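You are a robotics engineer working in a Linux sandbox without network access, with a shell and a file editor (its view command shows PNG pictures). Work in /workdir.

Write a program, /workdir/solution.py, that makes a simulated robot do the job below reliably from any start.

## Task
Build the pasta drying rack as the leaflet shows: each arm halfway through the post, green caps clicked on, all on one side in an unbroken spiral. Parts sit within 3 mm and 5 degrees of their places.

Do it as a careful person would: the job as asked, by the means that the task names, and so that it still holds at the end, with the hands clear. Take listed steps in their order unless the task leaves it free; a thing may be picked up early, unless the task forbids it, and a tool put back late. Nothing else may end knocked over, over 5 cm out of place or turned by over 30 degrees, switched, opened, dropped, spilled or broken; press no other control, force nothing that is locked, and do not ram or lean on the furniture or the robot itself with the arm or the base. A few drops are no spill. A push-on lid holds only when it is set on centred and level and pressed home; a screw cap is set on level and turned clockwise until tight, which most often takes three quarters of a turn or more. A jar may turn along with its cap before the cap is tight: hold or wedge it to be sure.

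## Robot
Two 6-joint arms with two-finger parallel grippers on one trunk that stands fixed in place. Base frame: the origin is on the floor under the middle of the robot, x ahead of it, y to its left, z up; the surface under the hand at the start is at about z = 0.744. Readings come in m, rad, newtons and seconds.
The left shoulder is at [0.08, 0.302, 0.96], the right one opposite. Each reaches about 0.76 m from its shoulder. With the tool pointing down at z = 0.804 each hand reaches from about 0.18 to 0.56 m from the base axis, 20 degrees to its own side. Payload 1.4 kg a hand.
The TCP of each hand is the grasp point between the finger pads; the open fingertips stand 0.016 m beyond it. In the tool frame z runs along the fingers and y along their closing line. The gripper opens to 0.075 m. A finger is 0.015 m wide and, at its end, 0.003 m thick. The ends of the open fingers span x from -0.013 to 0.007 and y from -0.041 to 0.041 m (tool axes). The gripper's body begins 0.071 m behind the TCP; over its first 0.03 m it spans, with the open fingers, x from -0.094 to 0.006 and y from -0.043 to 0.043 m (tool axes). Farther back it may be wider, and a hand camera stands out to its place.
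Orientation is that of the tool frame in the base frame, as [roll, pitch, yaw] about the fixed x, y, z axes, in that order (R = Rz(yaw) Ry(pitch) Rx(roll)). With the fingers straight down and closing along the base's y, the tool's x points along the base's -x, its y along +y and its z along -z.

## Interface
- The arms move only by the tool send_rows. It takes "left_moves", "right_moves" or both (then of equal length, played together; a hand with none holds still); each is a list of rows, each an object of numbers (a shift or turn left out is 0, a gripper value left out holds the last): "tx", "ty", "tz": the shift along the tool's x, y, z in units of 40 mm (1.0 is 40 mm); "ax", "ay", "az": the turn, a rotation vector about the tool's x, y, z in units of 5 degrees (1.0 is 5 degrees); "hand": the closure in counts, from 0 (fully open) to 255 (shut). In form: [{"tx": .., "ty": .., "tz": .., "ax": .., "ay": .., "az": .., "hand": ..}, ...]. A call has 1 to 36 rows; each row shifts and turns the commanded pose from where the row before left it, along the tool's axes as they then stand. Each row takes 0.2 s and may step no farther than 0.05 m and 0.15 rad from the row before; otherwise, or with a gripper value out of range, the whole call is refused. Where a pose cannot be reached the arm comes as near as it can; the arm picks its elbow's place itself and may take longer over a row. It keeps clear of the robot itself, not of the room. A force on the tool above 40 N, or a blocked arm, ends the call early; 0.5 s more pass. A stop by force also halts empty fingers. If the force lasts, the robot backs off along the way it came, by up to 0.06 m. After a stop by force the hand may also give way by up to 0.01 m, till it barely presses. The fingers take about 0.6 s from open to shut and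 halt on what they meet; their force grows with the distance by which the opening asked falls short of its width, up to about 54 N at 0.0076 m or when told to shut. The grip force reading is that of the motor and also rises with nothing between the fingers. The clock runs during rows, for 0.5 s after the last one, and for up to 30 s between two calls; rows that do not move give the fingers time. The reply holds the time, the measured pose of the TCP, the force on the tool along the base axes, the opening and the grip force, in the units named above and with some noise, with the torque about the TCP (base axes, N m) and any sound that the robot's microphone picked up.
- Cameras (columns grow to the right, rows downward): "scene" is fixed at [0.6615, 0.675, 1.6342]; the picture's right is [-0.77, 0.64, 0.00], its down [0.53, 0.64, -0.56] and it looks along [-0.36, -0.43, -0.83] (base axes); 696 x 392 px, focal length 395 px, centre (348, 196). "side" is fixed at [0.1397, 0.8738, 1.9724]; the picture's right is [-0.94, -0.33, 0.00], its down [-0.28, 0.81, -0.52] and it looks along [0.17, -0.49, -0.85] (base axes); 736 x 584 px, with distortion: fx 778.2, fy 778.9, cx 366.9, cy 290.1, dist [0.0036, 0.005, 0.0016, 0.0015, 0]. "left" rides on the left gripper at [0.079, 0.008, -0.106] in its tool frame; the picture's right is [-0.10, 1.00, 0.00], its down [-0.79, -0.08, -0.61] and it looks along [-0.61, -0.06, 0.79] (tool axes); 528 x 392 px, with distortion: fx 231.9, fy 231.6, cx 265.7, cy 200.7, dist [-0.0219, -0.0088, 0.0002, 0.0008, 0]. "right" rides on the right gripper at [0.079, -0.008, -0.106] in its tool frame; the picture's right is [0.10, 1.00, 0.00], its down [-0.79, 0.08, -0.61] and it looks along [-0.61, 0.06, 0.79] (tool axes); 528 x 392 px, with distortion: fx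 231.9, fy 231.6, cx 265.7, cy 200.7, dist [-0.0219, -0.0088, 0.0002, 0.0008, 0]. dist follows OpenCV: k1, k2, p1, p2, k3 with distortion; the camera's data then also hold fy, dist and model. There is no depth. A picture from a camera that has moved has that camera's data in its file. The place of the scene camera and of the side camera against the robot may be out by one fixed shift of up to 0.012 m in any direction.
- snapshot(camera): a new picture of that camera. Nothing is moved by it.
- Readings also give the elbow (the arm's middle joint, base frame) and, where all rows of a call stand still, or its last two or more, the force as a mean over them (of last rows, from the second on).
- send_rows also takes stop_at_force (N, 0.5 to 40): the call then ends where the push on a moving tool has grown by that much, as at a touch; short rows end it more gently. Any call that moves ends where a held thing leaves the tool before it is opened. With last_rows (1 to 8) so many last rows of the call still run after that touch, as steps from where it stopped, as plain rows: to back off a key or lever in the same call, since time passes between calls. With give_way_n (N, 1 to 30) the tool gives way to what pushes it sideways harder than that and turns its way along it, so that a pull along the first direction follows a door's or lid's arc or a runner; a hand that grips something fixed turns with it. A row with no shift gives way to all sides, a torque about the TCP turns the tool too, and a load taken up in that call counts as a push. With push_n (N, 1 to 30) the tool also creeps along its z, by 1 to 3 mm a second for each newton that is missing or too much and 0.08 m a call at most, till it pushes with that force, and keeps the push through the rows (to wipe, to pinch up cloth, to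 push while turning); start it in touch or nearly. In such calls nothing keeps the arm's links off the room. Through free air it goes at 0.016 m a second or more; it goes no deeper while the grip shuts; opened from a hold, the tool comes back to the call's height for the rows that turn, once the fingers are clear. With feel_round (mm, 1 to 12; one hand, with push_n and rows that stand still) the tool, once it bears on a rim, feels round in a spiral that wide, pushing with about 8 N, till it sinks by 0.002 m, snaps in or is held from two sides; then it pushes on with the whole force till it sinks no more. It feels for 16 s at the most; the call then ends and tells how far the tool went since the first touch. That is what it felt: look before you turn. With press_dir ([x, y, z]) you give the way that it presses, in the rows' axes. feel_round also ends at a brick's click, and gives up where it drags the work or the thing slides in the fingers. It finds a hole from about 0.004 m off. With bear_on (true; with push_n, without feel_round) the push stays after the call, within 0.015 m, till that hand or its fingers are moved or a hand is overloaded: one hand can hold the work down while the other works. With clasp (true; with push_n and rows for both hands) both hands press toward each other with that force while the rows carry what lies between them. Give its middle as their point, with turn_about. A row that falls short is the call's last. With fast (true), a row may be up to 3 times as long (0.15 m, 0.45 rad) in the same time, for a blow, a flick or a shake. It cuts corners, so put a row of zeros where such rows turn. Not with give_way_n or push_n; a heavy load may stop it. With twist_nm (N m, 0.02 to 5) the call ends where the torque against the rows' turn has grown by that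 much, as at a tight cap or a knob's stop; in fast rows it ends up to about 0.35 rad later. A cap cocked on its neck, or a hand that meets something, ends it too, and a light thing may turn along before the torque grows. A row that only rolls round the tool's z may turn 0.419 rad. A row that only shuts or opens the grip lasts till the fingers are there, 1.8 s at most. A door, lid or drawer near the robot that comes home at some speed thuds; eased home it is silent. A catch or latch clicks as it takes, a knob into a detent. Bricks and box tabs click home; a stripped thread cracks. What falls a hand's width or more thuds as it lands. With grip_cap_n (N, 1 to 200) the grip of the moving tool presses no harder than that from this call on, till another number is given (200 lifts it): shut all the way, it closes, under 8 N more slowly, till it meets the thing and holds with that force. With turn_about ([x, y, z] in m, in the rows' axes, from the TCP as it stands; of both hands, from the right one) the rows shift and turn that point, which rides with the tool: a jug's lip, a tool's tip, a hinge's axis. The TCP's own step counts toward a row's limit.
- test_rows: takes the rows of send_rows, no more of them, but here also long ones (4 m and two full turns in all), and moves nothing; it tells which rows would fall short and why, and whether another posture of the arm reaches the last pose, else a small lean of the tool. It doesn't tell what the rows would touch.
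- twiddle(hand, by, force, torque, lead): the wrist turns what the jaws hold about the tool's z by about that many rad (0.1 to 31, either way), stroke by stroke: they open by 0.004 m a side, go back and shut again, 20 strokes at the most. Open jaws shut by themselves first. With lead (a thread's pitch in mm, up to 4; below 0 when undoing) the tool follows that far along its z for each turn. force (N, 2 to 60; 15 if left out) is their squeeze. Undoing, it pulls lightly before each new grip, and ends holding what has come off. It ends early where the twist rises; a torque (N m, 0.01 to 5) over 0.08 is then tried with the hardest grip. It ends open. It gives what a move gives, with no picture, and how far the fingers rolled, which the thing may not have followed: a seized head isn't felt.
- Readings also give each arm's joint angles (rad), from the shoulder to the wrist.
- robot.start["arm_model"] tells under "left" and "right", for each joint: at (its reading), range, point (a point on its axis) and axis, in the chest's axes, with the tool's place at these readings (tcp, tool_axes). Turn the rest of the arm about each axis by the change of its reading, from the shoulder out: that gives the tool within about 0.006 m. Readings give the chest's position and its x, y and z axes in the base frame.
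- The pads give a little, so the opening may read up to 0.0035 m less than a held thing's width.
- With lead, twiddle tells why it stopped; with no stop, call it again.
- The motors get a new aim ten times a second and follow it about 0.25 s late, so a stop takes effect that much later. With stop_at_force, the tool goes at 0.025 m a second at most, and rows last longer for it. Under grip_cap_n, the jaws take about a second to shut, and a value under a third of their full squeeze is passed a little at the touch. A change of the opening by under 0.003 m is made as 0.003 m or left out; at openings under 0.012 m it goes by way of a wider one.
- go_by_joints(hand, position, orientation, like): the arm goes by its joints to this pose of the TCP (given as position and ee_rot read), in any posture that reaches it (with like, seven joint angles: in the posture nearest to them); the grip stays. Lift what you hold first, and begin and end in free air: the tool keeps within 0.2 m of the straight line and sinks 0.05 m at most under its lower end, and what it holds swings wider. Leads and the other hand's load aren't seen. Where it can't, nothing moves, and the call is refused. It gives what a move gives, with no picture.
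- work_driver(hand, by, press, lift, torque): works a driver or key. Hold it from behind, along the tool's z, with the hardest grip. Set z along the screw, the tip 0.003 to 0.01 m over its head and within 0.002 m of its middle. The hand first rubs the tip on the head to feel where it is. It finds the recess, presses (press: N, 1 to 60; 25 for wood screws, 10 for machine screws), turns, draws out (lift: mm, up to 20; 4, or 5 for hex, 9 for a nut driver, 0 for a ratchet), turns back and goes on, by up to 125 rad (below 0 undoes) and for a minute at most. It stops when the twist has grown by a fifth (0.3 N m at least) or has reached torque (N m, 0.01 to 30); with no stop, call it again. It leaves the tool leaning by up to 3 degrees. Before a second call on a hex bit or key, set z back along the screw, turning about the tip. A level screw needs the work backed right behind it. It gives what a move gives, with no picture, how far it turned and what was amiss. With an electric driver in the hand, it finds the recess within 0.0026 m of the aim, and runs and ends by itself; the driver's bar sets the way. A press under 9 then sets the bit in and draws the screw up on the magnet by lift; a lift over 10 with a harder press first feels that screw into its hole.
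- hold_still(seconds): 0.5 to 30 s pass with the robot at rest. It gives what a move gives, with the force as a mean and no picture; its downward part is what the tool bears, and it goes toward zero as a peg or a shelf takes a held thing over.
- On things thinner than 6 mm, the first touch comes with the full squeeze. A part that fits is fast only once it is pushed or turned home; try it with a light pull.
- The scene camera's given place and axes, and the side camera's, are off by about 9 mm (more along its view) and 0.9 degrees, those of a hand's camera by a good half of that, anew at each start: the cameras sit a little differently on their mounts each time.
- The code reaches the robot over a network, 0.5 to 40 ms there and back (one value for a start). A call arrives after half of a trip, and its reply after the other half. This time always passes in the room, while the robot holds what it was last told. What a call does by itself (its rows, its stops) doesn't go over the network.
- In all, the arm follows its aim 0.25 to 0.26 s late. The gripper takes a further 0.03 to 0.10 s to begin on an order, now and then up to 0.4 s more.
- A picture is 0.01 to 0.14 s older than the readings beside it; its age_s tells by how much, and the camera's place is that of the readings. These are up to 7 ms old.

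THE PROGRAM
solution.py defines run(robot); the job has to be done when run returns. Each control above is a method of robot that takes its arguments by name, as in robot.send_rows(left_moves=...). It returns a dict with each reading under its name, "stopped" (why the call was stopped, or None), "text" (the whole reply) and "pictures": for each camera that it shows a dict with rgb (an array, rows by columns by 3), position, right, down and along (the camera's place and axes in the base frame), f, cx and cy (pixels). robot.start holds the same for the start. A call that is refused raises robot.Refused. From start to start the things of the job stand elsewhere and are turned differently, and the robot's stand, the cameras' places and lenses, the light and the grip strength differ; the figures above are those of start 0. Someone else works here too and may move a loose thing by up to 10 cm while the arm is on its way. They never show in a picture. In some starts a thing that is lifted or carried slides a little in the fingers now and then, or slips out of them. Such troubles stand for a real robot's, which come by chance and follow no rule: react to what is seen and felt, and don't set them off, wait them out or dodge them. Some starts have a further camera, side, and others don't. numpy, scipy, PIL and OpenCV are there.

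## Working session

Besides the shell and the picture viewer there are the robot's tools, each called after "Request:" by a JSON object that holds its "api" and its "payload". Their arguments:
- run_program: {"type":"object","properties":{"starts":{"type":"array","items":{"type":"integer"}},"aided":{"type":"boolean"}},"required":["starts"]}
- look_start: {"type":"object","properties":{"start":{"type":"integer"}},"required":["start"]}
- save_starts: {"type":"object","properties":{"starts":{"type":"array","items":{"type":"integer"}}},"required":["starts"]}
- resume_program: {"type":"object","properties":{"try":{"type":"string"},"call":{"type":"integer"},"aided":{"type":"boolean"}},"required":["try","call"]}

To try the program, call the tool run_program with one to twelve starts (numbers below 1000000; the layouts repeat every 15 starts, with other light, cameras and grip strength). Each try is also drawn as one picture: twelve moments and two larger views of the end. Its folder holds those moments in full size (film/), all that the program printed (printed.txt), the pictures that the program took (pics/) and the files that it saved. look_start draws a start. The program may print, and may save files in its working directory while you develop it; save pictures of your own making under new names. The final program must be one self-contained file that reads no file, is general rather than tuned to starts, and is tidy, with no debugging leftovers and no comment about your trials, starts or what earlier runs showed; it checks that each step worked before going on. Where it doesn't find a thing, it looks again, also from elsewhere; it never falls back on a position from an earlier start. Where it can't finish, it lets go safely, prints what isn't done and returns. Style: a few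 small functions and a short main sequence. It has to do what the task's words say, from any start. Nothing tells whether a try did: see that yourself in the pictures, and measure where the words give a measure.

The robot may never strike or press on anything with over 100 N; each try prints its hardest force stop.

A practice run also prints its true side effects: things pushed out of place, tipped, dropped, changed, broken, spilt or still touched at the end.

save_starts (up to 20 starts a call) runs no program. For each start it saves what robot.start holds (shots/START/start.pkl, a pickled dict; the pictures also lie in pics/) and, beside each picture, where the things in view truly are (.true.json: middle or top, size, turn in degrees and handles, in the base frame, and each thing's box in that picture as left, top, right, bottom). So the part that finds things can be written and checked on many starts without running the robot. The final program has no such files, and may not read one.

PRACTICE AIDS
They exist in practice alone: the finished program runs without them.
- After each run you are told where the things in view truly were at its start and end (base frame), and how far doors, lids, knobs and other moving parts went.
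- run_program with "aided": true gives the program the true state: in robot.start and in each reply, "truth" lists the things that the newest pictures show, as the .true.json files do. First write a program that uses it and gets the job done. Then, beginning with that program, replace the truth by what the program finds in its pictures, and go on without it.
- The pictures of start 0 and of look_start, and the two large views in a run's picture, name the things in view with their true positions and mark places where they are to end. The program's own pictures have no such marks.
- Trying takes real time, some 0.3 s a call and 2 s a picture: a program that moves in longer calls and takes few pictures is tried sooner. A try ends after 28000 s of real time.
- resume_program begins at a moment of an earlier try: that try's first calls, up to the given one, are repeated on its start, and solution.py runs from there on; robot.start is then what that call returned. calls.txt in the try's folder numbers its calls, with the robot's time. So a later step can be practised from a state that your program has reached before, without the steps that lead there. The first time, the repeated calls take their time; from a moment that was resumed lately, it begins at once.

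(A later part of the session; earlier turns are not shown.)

Request:
{"api": "run_program", "payload": {"starts": [18,34,80,21,81,28,27,16,55,58], "aided": true}}

```text
start 18: the program ran to its end; ended at 1278 s after 935 calls; force stops 0; side effects: none; picture: runs/022_start18/film.png
truly, at the start (base frame, m): drying rack base middle [0.588, 0.039, 0.762], turned -67.0 degrees; drying rack post middle [0.503, 0.268, 0.777], turned -104.0 degrees; drying rack arm middle [0.515, -0.176, 0.764], turned -94.0 degrees; drying rack arm middle [0.512, -0.221, 0.764], turned -94.0 degrees; drying rack arm middle [0.509, -0.265, 0.764], turned -94.0 degrees; drying rack arm middle [0.505, -0.311, 0.764], turned -94.0 degrees; drying rack arm middle [0.502, -0.355, 0.764], turned -94.0 degrees; drying rack arm middle [0.498, -0.4, 0.764], turned -94.0 degrees; arm end cap middle [0.601, 0.349, 0.755], turned -89.0 degrees; arm end cap middle [0.661, 0.364, 0.755], turned 138.0 degrees; arm end cap middle [0.409, 0.204, 0.755], turned 86.0 degrees; arm end cap middle [0.477, 0.447, 0.755], turned 28.0 degrees; arm end cap middle [0.547, 0.402, 0.755], turned -179.0 degrees; arm end cap middle [0.816, 0.335, 0.755], turned 152.0 degrees; white burr ring middle [0.39, -0.635, 0.753], turned -96.0 degrees; brass grinder nut middle [0.479, -0.548, 0.753], turned -96.0 degrees
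truly, at the end (base frame, m): drying rack base middle [0.525, 0.022, 0.762], turned -113.0 degrees; drying rack post middle [0.525, 0.022, 0.901], turned 158.0 degrees; drying rack arm middle [0.521, 0.022, 0.902], turned -95.0 degrees; drying rack arm middle [0.521, 0.02, 0.926], turned -69.0 degrees; drying rack arm middle [0.522, 0.018, 0.95], turned -39.0 degrees; drying rack arm middle [0.524, 0.017, 0.974], turned -8.0 degrees; drying rack arm middle [0.526, 0.017, 0.998], turned 24.0 degrees; drying rack arm middle [0.529, 0.019, 1.022], turned 55.0 degrees; arm end cap middle [0.606, 0.122, 0.95], turned -39.0 degrees; arm end cap middle [0.543, 0.149, 0.974], turned 172.0 degrees; arm end cap middle [0.419, 0.094, 1.022], turned -125.0 degrees; arm end cap middle [0.654, 0.011, 0.902], turned -95.0 degrees; arm end cap middle [0.645, 0.069, 0.926], turned 111.0 degrees; arm end cap middle [0.471, 0.139, 0.998], turned -156.0 degrees; dowel rest middle [0.511, -0.289, 0.754], turned -94.0 degrees; brass grinder nut middle [0.479, -0.548, 0.753], turned -96.0 degrees
END

start 34: the program ran to its end; ended at 1333 s after 1007 calls; force stops 0; side effects: none; picture: runs/022_start34/film.png
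truly, at the start (base frame, m): drying rack base middle [0.555, 0.08, 0.766], turned 93.0 degrees; drying rack post middle [0.501, 0.245, 0.781], turned -89.0 degrees; drying rack arm middle [0.481, -0.084, 0.768], turned -86.0 degrees; drying rack arm middle [0.484, -0.128, 0.768], turned -86.0 degrees; drying rack arm middle [0.488, -0.172, 0.768], turned -86.0 degrees; drying rack arm middle [0.491, -0.218, 0.768], turned -86.0 degrees; drying rack arm middle [0.494, -0.262, 0.768], turned -86.0 degrees; drying rack arm middle [0.498, -0.307, 0.768], turned -86.0 degrees; arm end cap middle [0.706, 0.315, 0.759], turned -142.0 degrees; arm end cap middle [0.767, 0.36, 0.759], turned -159.0 degrees; arm end cap middle [0.389, 0.1, 0.759], turned -164.0 degrees; arm end cap middle [0.341, 0.069, 0.759], turned -68.0 degrees; arm end cap middle [0.559, 0.363, 0.759], turned -96.0 degrees; arm end cap middle [0.387, 0.38, 0.759], turned 2.0 degrees; brass grinder nut middle [0.46, -0.538, 0.756], turned -92.0 degrees; white burr ring middle [0.377, -0.629, 0.757], turned -92.0 degrees
truly, at the end (base frame, m): drying rack base middle [0.506, 0.077, 0.766], turned -22.0 degrees; drying rack post middle [0.506, 0.078, 0.904], turned 160.0 degrees; drying rack arm middle [0.503, 0.078, 0.905], turned -96.0 degrees; drying rack arm middle [0.501, 0.075, 0.929], turned -66.0 degrees; drying rack arm middle [0.503, 0.075, 0.953], turned -37.0 degrees; drying rack arm middle [0.505, 0.073, 0.977], turned -6.0 degrees; drying rack arm middle [0.508, 0.074, 1.001], turned 26.0 degrees; drying rack arm middle [0.508, 0.076, 1.025], turned 54.0 degrees; arm end cap middle [0.635, 0.063, 0.905], turned 84.0 degrees; arm end cap middle [0.623, 0.13, 0.929], turned 114.0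 degrees; arm end cap middle [0.518, 0.206, 0.977], turned 174.0 degrees; arm end cap middle [0.4, 0.155, 1.025], turned 54.0 degrees; arm end cap middle [0.584, 0.18, 0.953], turned -37.0 degrees; arm end cap middle [0.45, 0.194, 1.001], turned 26.0 degrees; brass grinder nut middle [0.46, -0.538, 0.756], turned -92.0 degrees; white burr ring middle [0.377, -0.629, 0.757], turned -92.0 degrees
END

start 80: the program ran to its end; ended at 882 s after 613 calls; force stops 0; side effects: rack arm4 is still touched; picture: runs/022_start80/film.png
truly, at the start (base frame, m): drying rack base middle [0.616, -0.047, 0.768], turned 15.0 degrees; drying rack post middle [0.501, 0.177, 0.783], turned -93.0 degrees; drying rack arm middle [0.603, -0.288, 0.77], turned -96.0 degrees; drying rack arm middle [0.599, -0.333, 0.77], turned -96.0 degrees; drying rack arm middle [0.594, -0.377, 0.77], turned -96.0 degrees; drying rack arm middle [0.59, -0.423, 0.77], turned -96.0 degrees; drying rack arm middle [0.585, -0.467, 0.77], turned -96.0 degrees; drying rack arm middle [0.581, -0.511, 0.77], turned -96.0 degrees; arm end cap middle [0.633, 0.299, 0.761], turned 80.0 degrees; arm end cap middle [0.777, 0.235, 0.761], turned -147.0 degrees; arm end cap middle [0.737, 0.334, 0.761], turned -166.0 degrees; arm end cap middle [0.819, 0.16, 0.761], turned 112.0 degrees; arm end cap middle [0.567, 0.382, 0.761], turned -112.0 degrees; arm end cap middle [0.506, 0.293, 0.761], turned 169.0 degrees; post rest middle [0.51, 0.176, 0.766], turned -93.0 degrees; white burr ring middle [0.476, -0.736, 0.759], turned -90.0 degrees
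truly, at the end (base frame, m): drying rack base middle [0.468, -0.267, 0.78], turned -175.0 degrees; drying rack post middle [0.496, -0.271, 0.922], turned 94.0 degrees; drying rack arm middle [0.498, -0.275, 0.923], turned -79.0 degrees; drying rack arm middle [0.504, -0.274, 0.946], turned -130.0 degrees; drying rack arm middle [0.51, -0.273, 0.969], turned -93.0 degrees; drying rack arm middle [0.396, -0.31, 1.022], turned -76.0 degrees; drying rack arm middle [0.612, -0.549, 0.77], turned -82.0 degrees; drying rack arm middle [0.619, -0.592, 0.77], turned -82.0 degrees; arm end cap middle [0.633, 0.299, 0.761], turned 80.0 degrees; arm end cap middle [0.682, 0.213, 0.761], turned -129.0 degrees; arm end cap middle [0.659, 0.255, 0.761], turned -174.0 degrees; arm end cap middle [0.606, -0.357, 0.922], turned 48.0 degrees; arm end cap middle [0.543, -0.4, 0.909], turned -144.0 degrees; arm end cap middle [0.638, -0.298, 0.942], turned 79.0 degrees; post rest middle [0.51, 0.175, 0.766], turned -94.0 degrees
FAILED step 11 Setback('the right arm did not get where it was sent')

start 21: the program ran to its end; ended at 114 s after 96 calls; force stops 0; side effects: rack post rest is still touched; picture: runs/022_start21/film.png
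truly, at the start (base frame, m): drying rack base middle [0.569, 0.041, 0.761], turned -172.0 degrees; drying rack post middle [0.527, 0.201, 0.776], turned -84.0 degrees; drying rack arm middle [0.537, -0.21, 0.763], turned -71.0 degrees; drying rack arm middle [0.552, -0.253, 0.763], turned -71.0 degrees; drying rack arm middle [0.567, -0.294, 0.763], turned -71.0 degrees; drying rack arm middle [0.582, -0.338, 0.763], turned -71.0 degrees; drying rack arm middle [0.596, -0.379, 0.763], turned -71.0 degrees; drying rack arm middle [0.611, -0.422, 0.763], turned -71.0 degrees; arm end cap middle [0.703, 0.083, 0.754], turned -176.0 degrees; arm end cap middle [0.402, 0.394, 0.754], turned 150.0 degrees; arm end cap middle [0.702, 0.267, 0.754], turned -11.0 degrees; arm end cap middle [0.559, 0.271, 0.754], turned 57.0 degrees; arm end cap middle [0.411, -0.055, 0.754], turned -134.0 degrees; arm end cap middle [0.499, 0.39, 0.754], turned -15.0 degrees; post rest middle [0.537, 0.202, 0.76], turned -84.0 degrees; white burr ring middle [0.521, -0.689, 0.752], turned -86.0 degrees
truly, at the end (base frame, m): drying rack base middle [0.569, 0.041, 0.761], turned -172.0 degrees; drying rack post middle [0.527, 0.2, 0.776], turned -84.0 degrees; drying rack arm middle [0.537, -0.21, 0.763], turned -71.0 degrees; drying rack arm middle [0.552, -0.253, 0.763], turned -71.0 degrees; drying rack arm middle [0.567, -0.294, 0.763], turned -71.0 degrees; drying rack arm middle [0.582, -0.338, 0.763], turned -71.0 degrees; drying rack arm middle [0.596, -0.379, 0.763], turned -71.0 degrees; drying rack arm middle [0.611, -0.422, 0.763], turned -71.0 degrees; arm end cap middle [0.703, 0.083, 0.754], turned -176.0 degrees; arm end cap middle [0.402, 0.394, 0.754], turned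 150.0 degrees; arm end cap middle [0.702, 0.267, 0.754], turned -11.0 degrees; arm end cap middle [0.559, 0.271, 0.754], turned 57.0 degrees; arm end cap middle [0.547, 0.358, 0.754], turned -74.0 degrees; arm end cap middle [0.499, 0.39, 0.754], turned -15.0 degrees; post rest middle [0.537, 0.2, 0.76], turned -84.0 degrees; drying rack leaflet middle [0.851, 0.019, 0.876], turned -86.0 degrees
FAILED step 2 Setback('the left fingers did not get hold of post')

start 81: the program ran to its end; ended at 1426 s after 1077 calls; force stops 0; side effects: rack cap3 is still touched; picture: runs/022_start81/film.png
truly, at the start (base frame, m): drying rack base middle [0.615, 0.095, 0.759], turned -172.0 degrees; drying rack post middle [0.573, 0.255, 0.774], turned -84.0 degrees; drying rack arm middle [0.583, -0.156, 0.761], turned -71.0 degrees; drying rack arm middle [0.598, -0.199, 0.761], turned -71.0 degrees; drying rack arm middle [0.613, -0.241, 0.761], turned -71.0 degrees; drying rack arm middle [0.627, -0.284, 0.761], turned -71.0 degrees; drying rack arm middle [0.642, -0.326, 0.761], turned -71.0 degrees; drying rack arm middle [0.657, -0.368, 0.761], turned -71.0 degrees; arm end cap middle [0.749, 0.137, 0.752], turned -176.0 degrees; arm end cap middle [0.448, 0.448, 0.752], turned 150.0 degrees; arm end cap middle [0.748, 0.32, 0.752], turned -11.0 degrees; arm end cap middle [0.605, 0.325, 0.752], turned 57.0 degrees; arm end cap middle [0.457, -0.001, 0.752], turned -134.0 degrees; arm end cap middle [0.545, 0.444, 0.752], turned -15.0 degrees; white burr ring middle [0.567, -0.635, 0.75], turned -86.0 degrees; brass grinder nut middle [0.64, -0.534, 0.749], turned -86.0 degrees
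truly, at the end (base frame, m): drying rack base middle [0.522, 0.032, 0.759], turned 66.0 degrees; drying rack post middle [0.522, 0.032, 0.897], turned 158.0 degrees; drying rack arm middle [0.517, 0.034, 0.898], turned -98.0 degrees; drying rack arm middle [0.518, 0.031, 0.922], turned -69.0 degrees; drying rack arm middle [0.518, 0.029, 0.946], turned -40.0 degrees; drying rack arm middle [0.522, 0.029, 0.97], turned -8.0 degrees; drying rack arm middle [0.522, 0.029, 0.994], turned 23.0 degrees; drying rack arm middle [0.525, 0.03, 1.018], turned 55.0 degrees; arm end cap middle [0.47, 0.151, 0.994], turned -157.0 degrees; arm end cap middle [0.649, 0.016, 0.898], turned 82.0 degrees; arm end cap middle [0.417, 0.108, 1.017], turned 54.0 degrees; arm end cap middle [0.603, 0.131, 0.946], turned -39.0 degrees; arm end cap middle [0.539, 0.161, 0.97], turned -8.0 degrees; arm end cap middle [0.642, 0.078, 0.922], turned -69.0 degrees; post rest middle [0.583, 0.256, 0.757], turned -84.0 degrees
FAILED step 17 Setback('arm 5 did not show where expected')

start 28: the program ran to its end; ended at 444 s after 274 calls; force stops 0; side effects: rack arm1 is still touched; picture: runs/022_start28/film.png
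truly, at the start (base frame, m): drying rack base middle [0.472, 0.044, 0.765], turned 9.0 degrees; drying rack post middle [0.597, 0.185, 0.78], turned -129.0 degrees; drying rack arm middle [0.337, -0.116, 0.767], turned -119.0 degrees; drying rack arm middle [0.315, -0.155, 0.767], turned -119.0 degrees; drying rack arm middle [0.294, -0.194, 0.767], turned -119.0 degrees; drying rack arm middle [0.272, -0.234, 0.767], turned -119.0 degrees; drying rack arm middle [0.25, -0.272, 0.767], turned -119.0 degrees; drying rack arm middle [0.228, -0.312, 0.767], turned -119.0 degrees; arm end cap middle [0.613, 0.311, 0.758], turned -144.0 degrees; arm end cap middle [0.761, 0.175, 0.758], turned -129.0 degrees; arm end cap middle [0.761, 0.104, 0.758], turned -31.0 degrees; arm end cap middle [0.646, 0.272, 0.758], turned -68.0 degrees; arm end cap middle [0.633, -0.042, 0.758], turned -137.0 degrees; arm end cap middle [0.628, 0.456, 0.758], turned 176.0 degrees; dowel rest middle [0.286, -0.216, 0.757], turned -119.0 degrees
truly, at the end (base frame, m): drying rack base middle [0.472, 0.044, 0.765], turned 9.0 degrees; drying rack post middle [0.472, 0.044, 0.904], turned -81.0 degrees; drying rack arm middle [0.378, -0.033, 0.951], turned 0.0 degrees; drying rack arm middle [0.315, -0.156, 0.767], turned -119.0 degrees; drying rack arm middle [0.293, -0.195, 0.767], turned -119.0 degrees; drying rack arm middle [0.271, -0.234, 0.767], turned -119.0 degrees; drying rack arm middle [0.25, -0.274, 0.767], turned -119.0 degrees; drying rack arm middle [0.228, -0.313, 0.767], turned -119.0 degrees; arm end cap middle [0.613, 0.311, 0.758], turned -144.0 degrees; arm end cap middle [0.497, 0.32, 0.758], turned -76.0 degrees; arm end cap middle [0.712, 0.124, 0.758],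 turned -13.0 degrees; arm end cap middle [0.646, 0.272, 0.758], turned -68.0 degrees; arm end cap middle [0.538, 0.361, 0.758], turned -76.0 degrees; arm end cap middle [0.628, 0.456, 0.758], turned 176.0 degrees; dowel rest middle [0.286, -0.216, 0.757], turned -119.0 degrees; drying rack leaflet middle [0.728, -0.156, 0.88], turned -134.0 degrees
FAILED step 4 NoWay('the right arm has no room where it is to go')

start 27: the program ran to its end; ended at 493 s after 371 calls; force stops 0; side effects: rack cap1 is still touched; picture: runs/022_start27/film.png
truly, at the start (base frame, m): drying rack base middle [0.622, -0.093, 0.759], turned -112.0 degrees; drying rack post middle [0.567, 0.128, 0.774], turned -108.0 degrees; drying rack arm middle [0.581, -0.279, 0.761], turned -102.0 degrees; drying rack arm middle [0.572, -0.323, 0.761], turned -102.0 degrees; drying rack arm middle [0.563, -0.367, 0.761], turned -102.0 degrees; drying rack arm middle [0.554, -0.411, 0.761], turned -102.0 degrees; drying rack arm middle [0.545, -0.455, 0.761], turned -102.0 degrees; drying rack arm middle [0.535, -0.499, 0.761], turned -102.0 degrees; arm end cap middle [0.49, 0.267, 0.752], turned 59.0 degrees; arm end cap middle [0.715, 0.241, 0.752], turned -74.0 degrees; arm end cap middle [0.547, 0.253, 0.752], turned 156.0 degrees; arm end cap middle [0.411, -0.08, 0.752], turned 95.0 degrees; arm end cap middle [0.407, 0.238, 0.752], turned -174.0 degrees; arm end cap middle [0.446, -0.015, 0.752], turned 31.0 degrees; post rest middle [0.576, 0.125, 0.758], turned -108.0 degrees; dowel rest middle [0.562, -0.39, 0.751], turned -102.0 degrees
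truly, at the end (base frame, m): drying rack base middle [0.48, -0.029, 0.759], turned -144.0 degrees; drying rack post middle [0.48, -0.029, 0.898], turned -144.0 degrees; drying rack arm middle [0.475, -0.035, 0.899], turned -41.0 degrees; drying rack arm middle [0.48, -0.033, 0.923], turned -11.0 degrees; drying rack arm middle [0.455, 0.044, 0.945], turned 20.0 degrees; drying rack arm middle [0.554, -0.413, 0.761], turned -101.0 degrees; drying rack arm middle [0.545, -0.456, 0.761], turned -101.0 degrees; drying rack arm middle [0.536, -0.501, 0.761], turned -101.0 degrees; arm end cap middle [0.338, 0.17, 1.028], turned 105.0 degrees; arm end cap middle [0.457, 0.34, 0.752], turned -61.0 degrees; arm end cap middle [0.547, 0.253, 0.752], turned 156.0 degrees; arm end cap middle [0.575, 0.34, 0.752], turned 143.0 degrees; arm end cap middle [0.407, 0.238, 0.752], turned -174.0 degrees; arm end cap middle [0.515, 0.338, 0.752], turned 77.0 degrees; post rest middle [0.577, 0.127, 0.758], turned -107.0 degrees; dowel rest middle [0.562, -0.391, 0.751], turned -101.0 degrees
FAILED step 8 Setback('arm 2 did not show where expected')

start 16: the program ran to its end; ended at 1065 s after 797 calls; force stops 0; side effects: none; picture: runs/022_start16/film.png
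truly, at the start (base frame, m): drying rack base middle [0.481, -0.048, 0.751], turned -155.0 degrees; drying rack post middle [0.406, 0.14, 0.766], turned -87.0 degrees; drying rack arm middle [0.535, -0.258, 0.753], turned -105.0 degrees; drying rack arm middle [0.524, -0.302, 0.753], turned -105.0 degrees; drying rack arm middle [0.513, -0.345, 0.753], turned -105.0 degrees; drying rack arm middle [0.501, -0.389, 0.753], turned -105.0 degrees; drying rack arm middle [0.49, -0.432, 0.753], turned -105.0 degrees; drying rack arm middle [0.479, -0.475, 0.753], turned -105.0 degrees; arm end cap middle [0.403, 0.265, 0.744], turned -6.0 degrees; arm end cap middle [0.552, 0.29, 0.744], turned -41.0 degrees; arm end cap middle [0.624, 0.331, 0.744], turned -95.0 degrees; arm end cap middle [0.278, 0.054, 0.744], turned -65.0 degrees; arm end cap middle [0.486, 0.299, 0.744], turned 74.0 degrees; arm end cap middle [0.593, 0.21, 0.744], turned -97.0 degrees; dowel rest middle [0.511, -0.368, 0.743], turned -105.0 degrees; post rest middle [0.415, 0.14, 0.749], turned -87.0 degrees
truly, at the end (base frame, m): drying rack base middle [0.483, -0.053, 0.751], turned 158.0 degrees; drying rack post middle [0.483, -0.053, 0.889], turned 160.0 degrees; drying rack arm middle [0.479, -0.053, 0.89], turned -93.0 degrees; drying rack arm middle [0.48, -0.054, 0.914], turned -66.0 degrees; drying rack arm middle [0.48, -0.057, 0.938], turned -37.0 degrees; drying rack arm middle [0.482, -0.056, 0.962], turned -6.0 degrees; drying rack arm middle [0.485, -0.057, 0.986], turned 24.0 degrees; drying rack arm middle [0.486, -0.055, 1.01], turned 53.0 degrees; arm end cap middle [0.56, 0.049, 0.938], turned -37.0 degrees; arm end cap middle [0.612, -0.059, 0.89], turned -93.0 degrees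; arm end cap middle [0.43, 0.064, 0.986], turned 24.0 degrees; arm end cap middle [0.496, 0.077, 0.962], turned -6.0 degrees; arm end cap middle [0.602, -0.001, 0.914], turned 114.0 degrees; arm end cap middle [0.379, 0.024, 1.01], turned 53.0 degrees; dowel rest middle [0.511, -0.37, 0.743], turned -104.0 degrees; post rest middle [0.415, 0.141, 0.749], turned -87.0 degrees
END

start 55: the program ran to its end; ended at 1215 s after 925 calls; force stops 0; side effects: none; picture: runs/022_start55/film.png
truly, at the start (base frame, m): drying rack base middle [0.493, -0.021, 0.759], turned -91.0 degrees; drying rack post middle [0.468, 0.266, 0.774], turned -76.0 degrees; drying rack arm middle [0.386, -0.198, 0.761], turned -77.0 degrees; drying rack arm middle [0.396, -0.242, 0.761], turned -77.0 degrees; drying rack arm middle [0.406, -0.285, 0.761], turned -77.0 degrees; drying rack arm middle [0.416, -0.33, 0.761], turned -77.0 degrees; drying rack arm middle [0.426, -0.373, 0.761], turned -77.0 degrees; drying rack arm middle [0.436, -0.417, 0.761], turned -77.0 degrees; arm end cap middle [0.652, 0.273, 0.752], turned -155.0 degrees; arm end cap middle [0.482, 0.384, 0.752], turned -31.0 degrees; arm end cap middle [0.362, 0.113, 0.752], turned -152.0 degrees; arm end cap middle [0.302, 0.12, 0.752], turned 20.0 degrees; arm end cap middle [0.426, 0.146, 0.752], turned -21.0 degrees; arm end cap middle [0.504, 0.156, 0.752], turned -161.0 degrees; dowel rest middle [0.415, -0.307, 0.751], turned -77.0 degrees; post rest middle [0.478, 0.268, 0.758], turned -76.0 degrees
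truly, at the end (base frame, m): drying rack base middle [0.492, -0.016, 0.759], turned 158.0 degrees; drying rack post middle [0.492, -0.016, 0.898], turned 159.0 degrees; drying rack arm middle [0.49, -0.016, 0.899], turned -98.0 degrees; drying rack arm middle [0.496, -0.019, 1.019], turned 53.0 degrees; drying rack arm middle [0.489, -0.017, 0.923], turned -67.0 degrees; drying rack arm middle [0.49, -0.019, 0.947], turned -38.0 degrees; drying rack arm middle [0.494, -0.019, 0.995], turned 26.0 degrees; drying rack arm middle [0.492, -0.019, 0.971], turned -5.0 degrees; arm end cap middle [0.505, 0.113, 0.971], turned -5.0 degrees; arm end cap middle [0.571, 0.086, 0.947], turned -38.0 degrees; arm end cap middle [0.622, -0.034, 0.899], turned -98.0 degrees; arm end cap middle [0.436, 0.101, 0.995], turned -154.0 degrees; arm end cap middle [0.611, 0.034, 0.923], turned -67.0 degrees; arm end cap middle [0.39, 0.062, 1.019], turned -127.0 degrees; dowel rest middle [0.416, -0.308, 0.751], turned -77.0 degrees; post rest middle [0.478, 0.268, 0.758], turned -76.0 degrees
END

start 58: the program ran to its end; ended at 1071 s after 797 calls; force stops 0; side effects: none; picture: runs/022_start58/film.png
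truly, at the start (base frame, m): drying rack base middle [0.463, 0.225, 0.767], turned 54.0 degrees; drying rack post middle [0.452, 0.413, 0.782], turned -84.0 degrees; drying rack arm middle [0.48, 0.017, 0.769], turned -74.0 degrees; drying rack arm middle [0.492, -0.027, 0.769], turned -74.0 degrees; drying rack arm middle [0.504, -0.069, 0.769], turned -74.0 degrees; drying rack arm middle [0.517, -0.113, 0.769], turned -74.0 degrees; drying rack arm middle [0.529, -0.156, 0.769], turned -74.0 degrees; drying rack arm middle [0.542, -0.199, 0.769], turned -74.0 degrees; arm end cap middle [0.373, 0.513, 0.76], turned -99.0 degrees; arm end cap middle [0.574, 0.522, 0.76], turned -84.0 degrees; arm end cap middle [0.625, 0.472, 0.76], turned 14.0 degrees; arm end cap middle [0.424, 0.51, 0.76], turned -23.0 degrees; arm end cap middle [0.637, 0.278, 0.76], turned -92.0 degrees; arm end cap middle [0.282, 0.627, 0.76], turned -139.0 degrees; white burr ring middle [0.439, -0.455, 0.758], turned -86.0 degrees; grinder foot middle [0.424, -0.541, 0.76], turned -86.0 degrees
truly, at the end (base frame, m): drying rack base middle [0.438, 0.181, 0.767], turned -22.0 degrees; drying rack post middle [0.438, 0.181, 0.905], turned 159.0 degrees; drying rack arm middle [0.434, 0.181, 0.906], turned -94.0 degrees; drying rack arm middle [0.436, 0.18, 0.93], turned -65.0 degrees; drying rack arm middle [0.435, 0.178, 0.954], turned -36.0 degrees; drying rack arm middle [0.438, 0.179, 0.978], turned -6.0 degrees; drying rack arm middle [0.439, 0.177, 1.002], turned 22.0 degrees; drying rack arm middle [0.44, 0.18, 1.026], turned 54.0 degrees; arm end cap middle [0.332, 0.258, 1.026], turned -126.0 degrees; arm end cap middle [0.557, 0.236, 0.93], turned -65.0 degrees; arm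 end cap middle [0.452, 0.312, 0.978], turned -6.0 degrees; arm end cap middle [0.567, 0.172, 0.906], turned -94.0 degrees; arm end cap middle [0.389, 0.3, 1.002], turned 22.0 degrees; arm end cap middle [0.514, 0.286, 0.954], turned 144.0 degrees; white burr ring middle [0.439, -0.455, 0.758], turned -86.0 degrees; post rest middle [0.461, 0.414, 0.765], turned -84.0 degrees
END
```

```bash
cd /workdir && ls runs/022_start16 runs/022_start16/film | head -60 | tr '\n' ' '; for s in 18 34 80 21 81 28 27 16 55 58; do echo "== $s"; awk '/^STEP/{st=$2} /^SETBACK/{print st, $0}' runs/022_start$s/out.txt | cut -c1-170; done; du -sh runs; df -h . | tail -1
```

```text
runs/022_start16: calls.pkl calls.txt ck_0_step0.pkl ck_133_step7.pkl ck_169_step8.pkl ck_191_cap2_lined.pkl ck_223_step9.pkl ck_22_step1.pkl ck_22_step2.pkl ck_244_cap1_lined.pkl ck_277_step10.pkl ck_326_cap0_lined.pkl ck_349_step11.pkl ck_449_step12.pkl ck_486_step13.pkl ck_51_step3.pkl ck_51_step4.pkl ck_523_step14.pkl ck_543_cap5_lined.pkl ck_573_step15.pkl ck_596_cap4_lined.pkl ck_619_step16.pkl ck_671_cap3_lined.pkl ck_694_step17.pkl ck_797_end.pkl ck_90_step5.pkl ck_91_step6.pkl film film.png out.txt pics printed.txt shots.pkl solution.py start.pkl  runs/022_start16/film: 00_0s.png 01_30s.png 02_78s.png 03_123s.png 04_175s.png 05_249s.png 06_389s.png 07_514s.png 08_635s.png 09_742s.png 10_914s.png 11_1065s.png == 18
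7 SETBACK arm 2 is stuck on its way through the post ['mount_arm', 'thread_arm']
17 SETBACK arm 0 did not show where expected ['true_up', 'centre_and_let_go', 'check']
17 SETBACK arm 0 did not show where expected ['true_up', 'centre_and_let_go', 'check']
== 34
4 SETBACK arm 0 is stuck on its way through the post ['mount_first_arm', 'mount_arm', 'thread_arm']
7 SETBACK arm 2 is stuck on its way through the post ['mount_arm', 'thread_arm']
7 SETBACK arm 2 is stuck on its way through the post ['mount_arm', 'thread_arm']
== 80
1 SETBACK cap 4 did not show where expected ['gather_caps', 'pick', 'take_hold', 'check']
11 SETBACK arm 3 is stuck on its way through the post ['mount_arm', 'thread_arm']
11 SETBACK arm 3 is stuck on its way through the post ['mount_arm', 'thread_arm']
11 SETBACK the right arm did not get where it was sent ['recover', 'survey', 'park', 'travel', 'follow']
== 21
2 SETBACK the left fingers did not get hold of post ['mount_post', 'take_post', 'pick', 'take_hold']
2 SETBACK the left fingers did not get hold of post ['mount_post', 'take_post', 'pick', 'take_hold']
2 SETBACK the left fingers did not get hold of post ['mount_post', 'take_post', 'pick', 'take_hold']
== 81
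1 SETBACK cap 3 did not show where expected ['gather_caps', 'put_down', 'check']
17 SETBACK arm 5 did not show where expected ['true_up', 'centre_and_let_go', 'check']
17 SETBACK arm 5 did not show where expected ['true_up', 'centre_and_let_go', 'check']
17 SETBACK arm 5 did not show where expected ['true_up', 'centre_and_let_go', 'check']
== 28
4 SETBACK the right arm has no room where it is to go ['mount_first_arm', 'mount_arm', 'thread_arm', 'travel', 'route']
4 SETBACK the right arm has no room where it is to go ['mount_first_arm', 'mount_arm', 'thread_arm', 'travel', 'route']
4 SETBACK the right arm has no room where it is to go ['mount_first_arm', 'mount_arm', 'thread_arm', 'travel', 'route']
== 27
8 SETBACK cap 0 did not show where expected ['mount_cap', 'press_cap', 'feel_in', 'check']
8 SETBACK the right arm did not get where it was sent ['mount_cap', 'press_cap', 'squeeze', 'follow']
8 SETBACK arm 2 did not show where expected ['mount_cap', 'press_cap', 'hold_end', 'take_hold', 'check']
== 16
11 SETBACK post did not show where expected ['mount_arm', 'facing', 'turn_rack', 'centre_and_let_go', 'check']
== 55
4 SETBACK the left arm did not get where it was sent ['mount_first_arm', 'mount_arm', 'thread_arm', 'look_from', 'travel', 'follow']
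13 SETBACK arm 1 is stuck on its way through the post ['mount_arm', 'thread_arm']
== 58
5.2G	runs
/dev/vda        252G  7.1G   75G   9% /
```

```bash
cd /workdir && ls && ls dev src runs | head -120 && wc -l src/*.py
```

```text
__pycache__
dev
pics
runs
shots
solution.py
src
start0
tmp
dev:
__pycache__
all.sh
build.py
cal.py
calls.py
cfg.py
chk.py
e
ed.py
fitkin.py
geo.py
harness.py
kin.py
lay.py
lay2.py
log.sh
mock.py
ov.py
sheet.py
sol.py
t1.py
t10.py
t11.py
t12.py
t13.py
t14.py
t15.py
t16.py
t17.py
t18.py
t19.py
t2.py
t20.py
t21.py
t22.py
t23.py
t24.py
t25.py
t26.py
t27.py
t3.py
t4.py
t5.py
t6.py
t7.py
t8.py
t9.py
view.py
zoom.py

runs:
002_start0
003_start0
004_start0
004_start10
005_start12
005_start13
005_start15
005_start2
005_start4
005_start5
006_start0
011_start1
011_start3
011_start32
011_start35
012_start32
013_start32
014_start1
014_start3
014_start35
015_start1
015_start3
015_start7
016_start1
016_start3
016_start7
017_start10
017_start3
017_start7
018_start10
018_start3
018_start7
019_start1
020_start1
020_start10
020_start13
020_start2
020_start30
020_start7
021_start0
021_start1
022_start16
022_start18
022_start21
022_start27
022_start28
022_start34
022_start55
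022_start58
022_start80
022_start81

src:
a_geometry.py
b_shapes.py
c_vision.py
d_armmodel.py
e_find.py
f_plan.py
g_rig.py
h_survey.py
i_handling.py
j_post.py
k_arms.py
l_caps.py
m_main.py
z_dev.py
   109 src/a_geometry.py
   122 src/b_shapes.py
   364 src/c_vision.py
   121 src/d_armmodel.py
   118 src/e_find.py
   119 src/f_plan.py
   182 src/g_rig.py
    70 src/h_survey.py
   195 src/i_handling.py
   160 src/j_post.py
   207 src/k_arms.py
   212 src/l_caps.py
    88 src/m_main.py
     2 src/z_dev.py
  2069 total
```

```bash
cd /workdir && cat src/a_*.py src/b_*.py
```

```text
"""Builds the pasta drying rack: post into the base, six arms through the post, a cap on each."""
import contextlib
import copy
import functools
import itertools

import cv2
import numpy as np
from scipy.optimize import least_squares
from scipy.spatial import ConvexHull
from scipy.spatial.transform import Rotation

LEFT, RIGHT = HANDS = ("left", "right")
X, Y, Z = np.eye(3)
DEG, MM = np.pi / 180, 0.001
inv, norm = np.linalg.inv, np.linalg.norm
LOG = CHECKPOINT = MOCK_RAKE = lambda *args: None  # DEV


class Setback(Exception):
    """A step did not work out."""


class NoWay(Setback):
    """As things stand, the hands cannot do a step."""


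# ---------------------------------------------------------------- poses

def unit(v):
    return v / np.maximum(norm(v, axis=-1, keepdims=True), 1e-12)


def pose(at=(0, 0, 0), turn=(0, 0, 0)):
    """4 x 4 pose from a position and a rotation vector."""
    T = np.eye(4)
    T[:3, :3], T[:3, 3] = cv2.Rodrigues(np.asarray(turn, float))[0], at
    return T


def apply(T, points):
    return np.asarray(points) @ T[:3, :3].T + T[:3, 3]


def offset(A, B):
    """Shift and rotation vector that lead from pose A to pose B, in A's axes."""
    M = inv(A) @ B
    return np.r_[M[:3, 3], Rotation.from_matrix(M[:3, :3]).as_rotvec()]


def between(A, B, share):
    return A @ pose(*(share * offset(A, B)).reshape(2, 3))


def heading(v):
    return np.arctan2(v[1], v[0])


def wrap(angle, period=2 * np.pi):
    return (angle + period / 2) % period - period / 2


def backed(T, distance=0.05):
    return T @ pose(-distance * Z)


def raised(T, height=0.05):
    return pose(height * Z) @ T


def tool_pose(at, yaw, pitch, roll=0.0):
    """Tool pose whose fingers point along the heading yaw, pitch below the horizontal."""
    return pose(at, yaw * Z) @ pose(turn=(pitch + np.pi / 2) * Y) @ pose(turn=roll * Z)


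# ---------------------------------------------------------------- arm kinematics

FOOT = {LEFT: pose([0.06, 0.3, 0.96]), RIGHT: pose([0.06, -0.3, 0.96])}
JOINT_AT = np.array([[0, 0, 0], [20, 0, 0], [0, 0, 264], [245, 0, 60], [74, 0, 0], [0, 0, 0]]) * MM
JOINT_AXIS = np.array([Z, Y, Y, Y, Z, X])
JOINT_MIN = np.array([-2.58, -1.535, -1.15, -1.535, -1.535, -2.059])
JOINT_MAX = np.array([2.58, 2.059, 1.483, 1.535, 1.535, 2.059])
TCP = pose([0.1663, 0, -0.044], np.pi / 2 * Y)


def link_poses(foot, q):
    """Poses of the six links and of the tool."""
    poses = [foot]
    for at, axis, angle in zip(JOINT_AT, JOINT_AXIS, q):
        poses.append(poses[-1] @ pose(at, axis * angle))
    return poses[1:] + [poses[-1] @ TCP]


def joints(foot, T):
    """Joint angles for a tool pose; beyond the arm's reach the elbow comes out straight."""
    wrist = inv(foot) @ T @ inv(TCP)
    at, along = wrist[:3, 3], wrist[:3, 0]
    yaw = heading(at)
    along = apply(pose(turn=-yaw * Z), along)
    pitch, side = np.arctan2(-along[2], along[0]), np.arcsin(np.clip(along[1], -1, 1))
    upper, fore, hinge = norm(JOINT_AT[2:5], axis=1)
    out = norm(at[:2]) - JOINT_AT[1, 0] - hinge * np.cos(pitch)
    up = at[2] + hinge * np.sin(pitch)
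    bend = np.arccos(np.clip((out**2 + up**2 - upper**2 - fore**2) / (2 * upper * fore), -1, 1))
    shoulder = np.arctan2(out, up) - np.arctan2(fore * np.sin(bend), upper + fore * np.cos(bend))
    elbow = bend - np.arctan2(JOINT_AT[3, 0], JOINT_AT[3, 2])
    rest = inv(pose(turn=yaw * Z) @ pose(turn=pitch * Y) @ pose(turn=side * Z)) @ wrist
    roll = np.arctan2(rest[2, 1], rest[1, 1])
    return np.array([yaw, shoulder, elbow, pitch - shoulder - elbow, side, roll])
# ---------------------------------------------------------------- shapes

class Solid:
    """A convex piece, given by its corners in mm: its planes, and points along its edges."""

    def __init__(self, corners, spacing=1.5):
        hull = ConvexHull(np.asarray(corners, float) * MM)
        self.corners = hull.points[hull.vertices]
        self.planes = np.unique(hull.equations.round(7), axis=0)
        self.middle, self.half = (self.corners.min(0) + self.corners.max(0)) / 2, np.ptp(self.corners, axis=0) / 2
        edges = []
        for face, corner in itertools.product(range(len(hull.simplices)), range(3)):
            other = hull.neighbors[face, corner]
            normals = hull.equations[[face, other], :3]
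            if other > face and normals[0] @ normals[1] < 0.9999:
                a, b = hull.points[np.delete(hull.simplices[face], corner)]
                count = int(norm(b - a) / (spacing * MM)) + 1
                edges += [[a + (b - a) * (i + 0.5) / count, *normals] for i in range(count)]
        self.edges = np.array(edges)

    def outline(self, eye):
        """The edge points (with the normals of their two faces) that bound the piece, seen from eye."""
        facing = np.einsum("ni,nki->nk", eye - self.edges[:, 0], self.edges[:, 1:]) > 0
        return self.edges[facing[:, 0] != facing[:, 1]]

    def hides(self, eye, points):
        """Whether the piece lies between the eye and each point."""
        height = self.planes[:, :3] @ eye + self.planes[:, 3]
        rate = (points - eye) @ self.planes[:, :3].T + 1e-12
        crossing = -height / rate
        enters = np.where(rate < 0, crossing, 0).max(1, initial=0)
        return enters < np.where(rate > 0, crossing, 1).min(1, initial=1)

    def distance(self, points, limit):
        """Distance of the nearest of the points, or limit if they are all farther off."""
        x, y, z = np.abs(points - self.middle).T < (self.half + max(limit, 0))[:, None]
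        near = points[x & y & z]
        return (near @ self.planes[:, :3].T + self.planes[:, 3]).max(1).min(initial=limit)


def box(xs, ys, zs, spacing=1.5):
    return Solid(list(itertools.product(xs, ys, zs)), spacing)


def rod(radius, start, end, bevels=(0, 0), sides=36, spacing=1.5, axes=(X, Y, Z), centre=(0, 0, 0)):
    """A cylinder along the third of the axes, with bevelled ends."""
    rings = {(radius - bevels[0], start), (radius, start + bevels[0]),
             (radius, end - bevels[1]), (radius - bevels[1], end)}
    corners = [[r * np.cos(a), r * np.sin(a), z]
               for r, z in rings for a in np.arange(sides) * 2 * np.pi / sides]
    return Solid(np.array(corners) @ np.array(axes) + centre, spacing)


# Sizes in mm. The base's frame lies on its top, the post's at its shoulder, an arm's in the middle
# of the finished arm (z toward the bare tip) and a cap's in its middle (z toward the closed end).
BASE_HALF, BASE_THICK, SOCKET_HALF = 100, 36, 12.5
POST_RADIUS, POST_TOP, TENON_HALF, TENON_LENGTH = 19, 269, 12, 26
HOLE_RADIUS, HOLE_HEIGHTS, HOLE_TURNS = 6.5, 122 + 24 * np.arange(6), np.arange(15, 180, 30) * DEG
ARM_RADIUS, ARM_TIP, ARM_END = 6, 132, 140
CAP_RADIUS, CAP_HALF = 10, 11


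def socket_rim():
    return np.array([[(SOCKET_HALF * side + s * np.cross(Z, side)) * MM, Z, -side]
                     for side in (X, Y, -X, -Y) for s in np.linspace(-11, 11, 15)])


def hole_rims():
    rims = []
    for height, turn in zip(HOLE_HEIGHTS, HOLE_TURNS):
        for end, a in itertools.product((0, np.pi), np.arange(24) * np.pi / 12):
            y, z = HOLE_RADIUS * np.cos(a), HOLE_RADIUS * np.sin(a)
            surface = np.array([np.sqrt(POST_RADIUS**2 - y**2), y, 0])
            rim = [(surface + (height + z) * Z) * MM, unit(surface), -unit(np.array([0, y, z]))]
            rims.append(apply(pose(turn=(turn + end) * Z), rim))
    return np.array(rims)


class Shape:
    """A thing's convex pieces, the material that shows in pictures, the rims of its holes and its weight."""

    def __init__(self, solids, material=None, rims=np.zeros((0, 3, 3)), weight=0.0):
        self.solids, self.material, self.rims, self.weight = solids, material, rims, weight
        points = np.vstack([s.corners for s in solids] + [s.edges[:, 0] for s in solids])
        self.points = points[np.unique(np.round(points / (7 * MM)), axis=0, return_index=True)[1]]
        self.centre = (points.min(0) + points.max(0)) / 2
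        self.radius = norm(points - self.centre, axis=1).max()

    def outline(self, eye):
        facing = np.sum(unit(eye - self.rims[:, 0]) * self.rims[:, 1], axis=1) > 0.4
        return np.vstack([s.outline(eye) for s in self.solids] + [self.rims[facing]])


def finger(side, sections, material=None):
    """Part of a finger whose pad lies in the plane y = 0, from sections (z, x from, x to, thickness)."""
    rings = [[[x, side * y, z] for x in (x0, x1) for y in (0, thick)] for z, x0, x1, thick in sections]
    return Shape([Solid(a + b, 2) for a, b in zip(rings, rings[1:])], material)


WOOD, GREEN, BLACK, BLUE = range(4)
BASE = Shape([box((-BASE_HALF, BASE_HALF), (-BASE_HALF, BASE_HALF), (-BASE_THICK, 0))], WOOD, socket_rim())
POST = Shape([rod(POST_RADIUS, 0, POST_TOP, (0, 2)),
              box((-TENON_HALF, TENON_HALF), (-TENON_HALF, TENON_HALF), (-TENON_LENGTH, 1))],
             WOOD, hole_rims(), weight=1.8)
ARM = Shape([rod(ARM_RADIUS, -ARM_TIP, ARM_TIP, (0, 1)),
             rod(CAP_RADIUS, -ARM_END, 2 * CAP_HALF - ARM_END, (2, 1))], WOOD, weight=0.22)
CAP = Shape([rod(CAP_RADIUS, -CAP_HALF, CAP_HALF, (1, 2))], GREEN)
POST_REST = Shape([box((-90, 90), (-27, 27), (0, 3), 6)] + [box(ends, (-27, 27), (3, 33), 6) for ends in ((-90, -74), (74, 90))])
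ARM_REST = Shape([box((-95, 95), (-126, 126), (0, 3), 6)] + [box(ends, (-126, 126), (3, 20), 6) for ends in ((-95, -79), (79, 95))])
TRUNK = Shape([box((-150, 160), (-430, 430), (700, 855), 20), box((-150, 115), (-380, 380), (855, 890), 20),
               rod(35, 890, 1600, sides=8, spacing=20)])
FINGERS = {side: finger(side, [(16, -3, 5, 3), (-9, -19, 6, 7.5), (-50, -50, 7, 25), (-71, -94, 7, 27)], BLACK)
           for side in (-1, 1)}
PALM = Shape([box((-94, 6), (-45, 45), (-92, -71), 8), rod(31, -200, -85, sides=10, spacing=8, centre=(-44, 0, 0)),
              box((-100, -70), (-18, 18), (-125, -85), 8), box((-20, 66), (-12, 12), (-124, -110), 8),
              box((-20, 6), (-45, 45), (-71, -54), 8)])
PINCH = np.array([-0.002, 0, 0.007])
CAMERA = Shape([box((-12, 12), (-12, 12), (-24, -2), 6)])
LINKS = [Shape([box((-45, 55), (-50, 50), (-70, 35), 12)]),
         Shape([box((-32, 32), (-45, 45), (-30, 294), 12)]),
         Shape([box((-30, 70), (-35, 35), (-30, 85), 12), box((60, 275), (-35, 35), (30, 90), 12)]),
         Shape([box((-30, 40), (-35, 35), (-30, 50), 12), box((30, 105), (-32, 32), (25, 95), 12)]), None, None]
```

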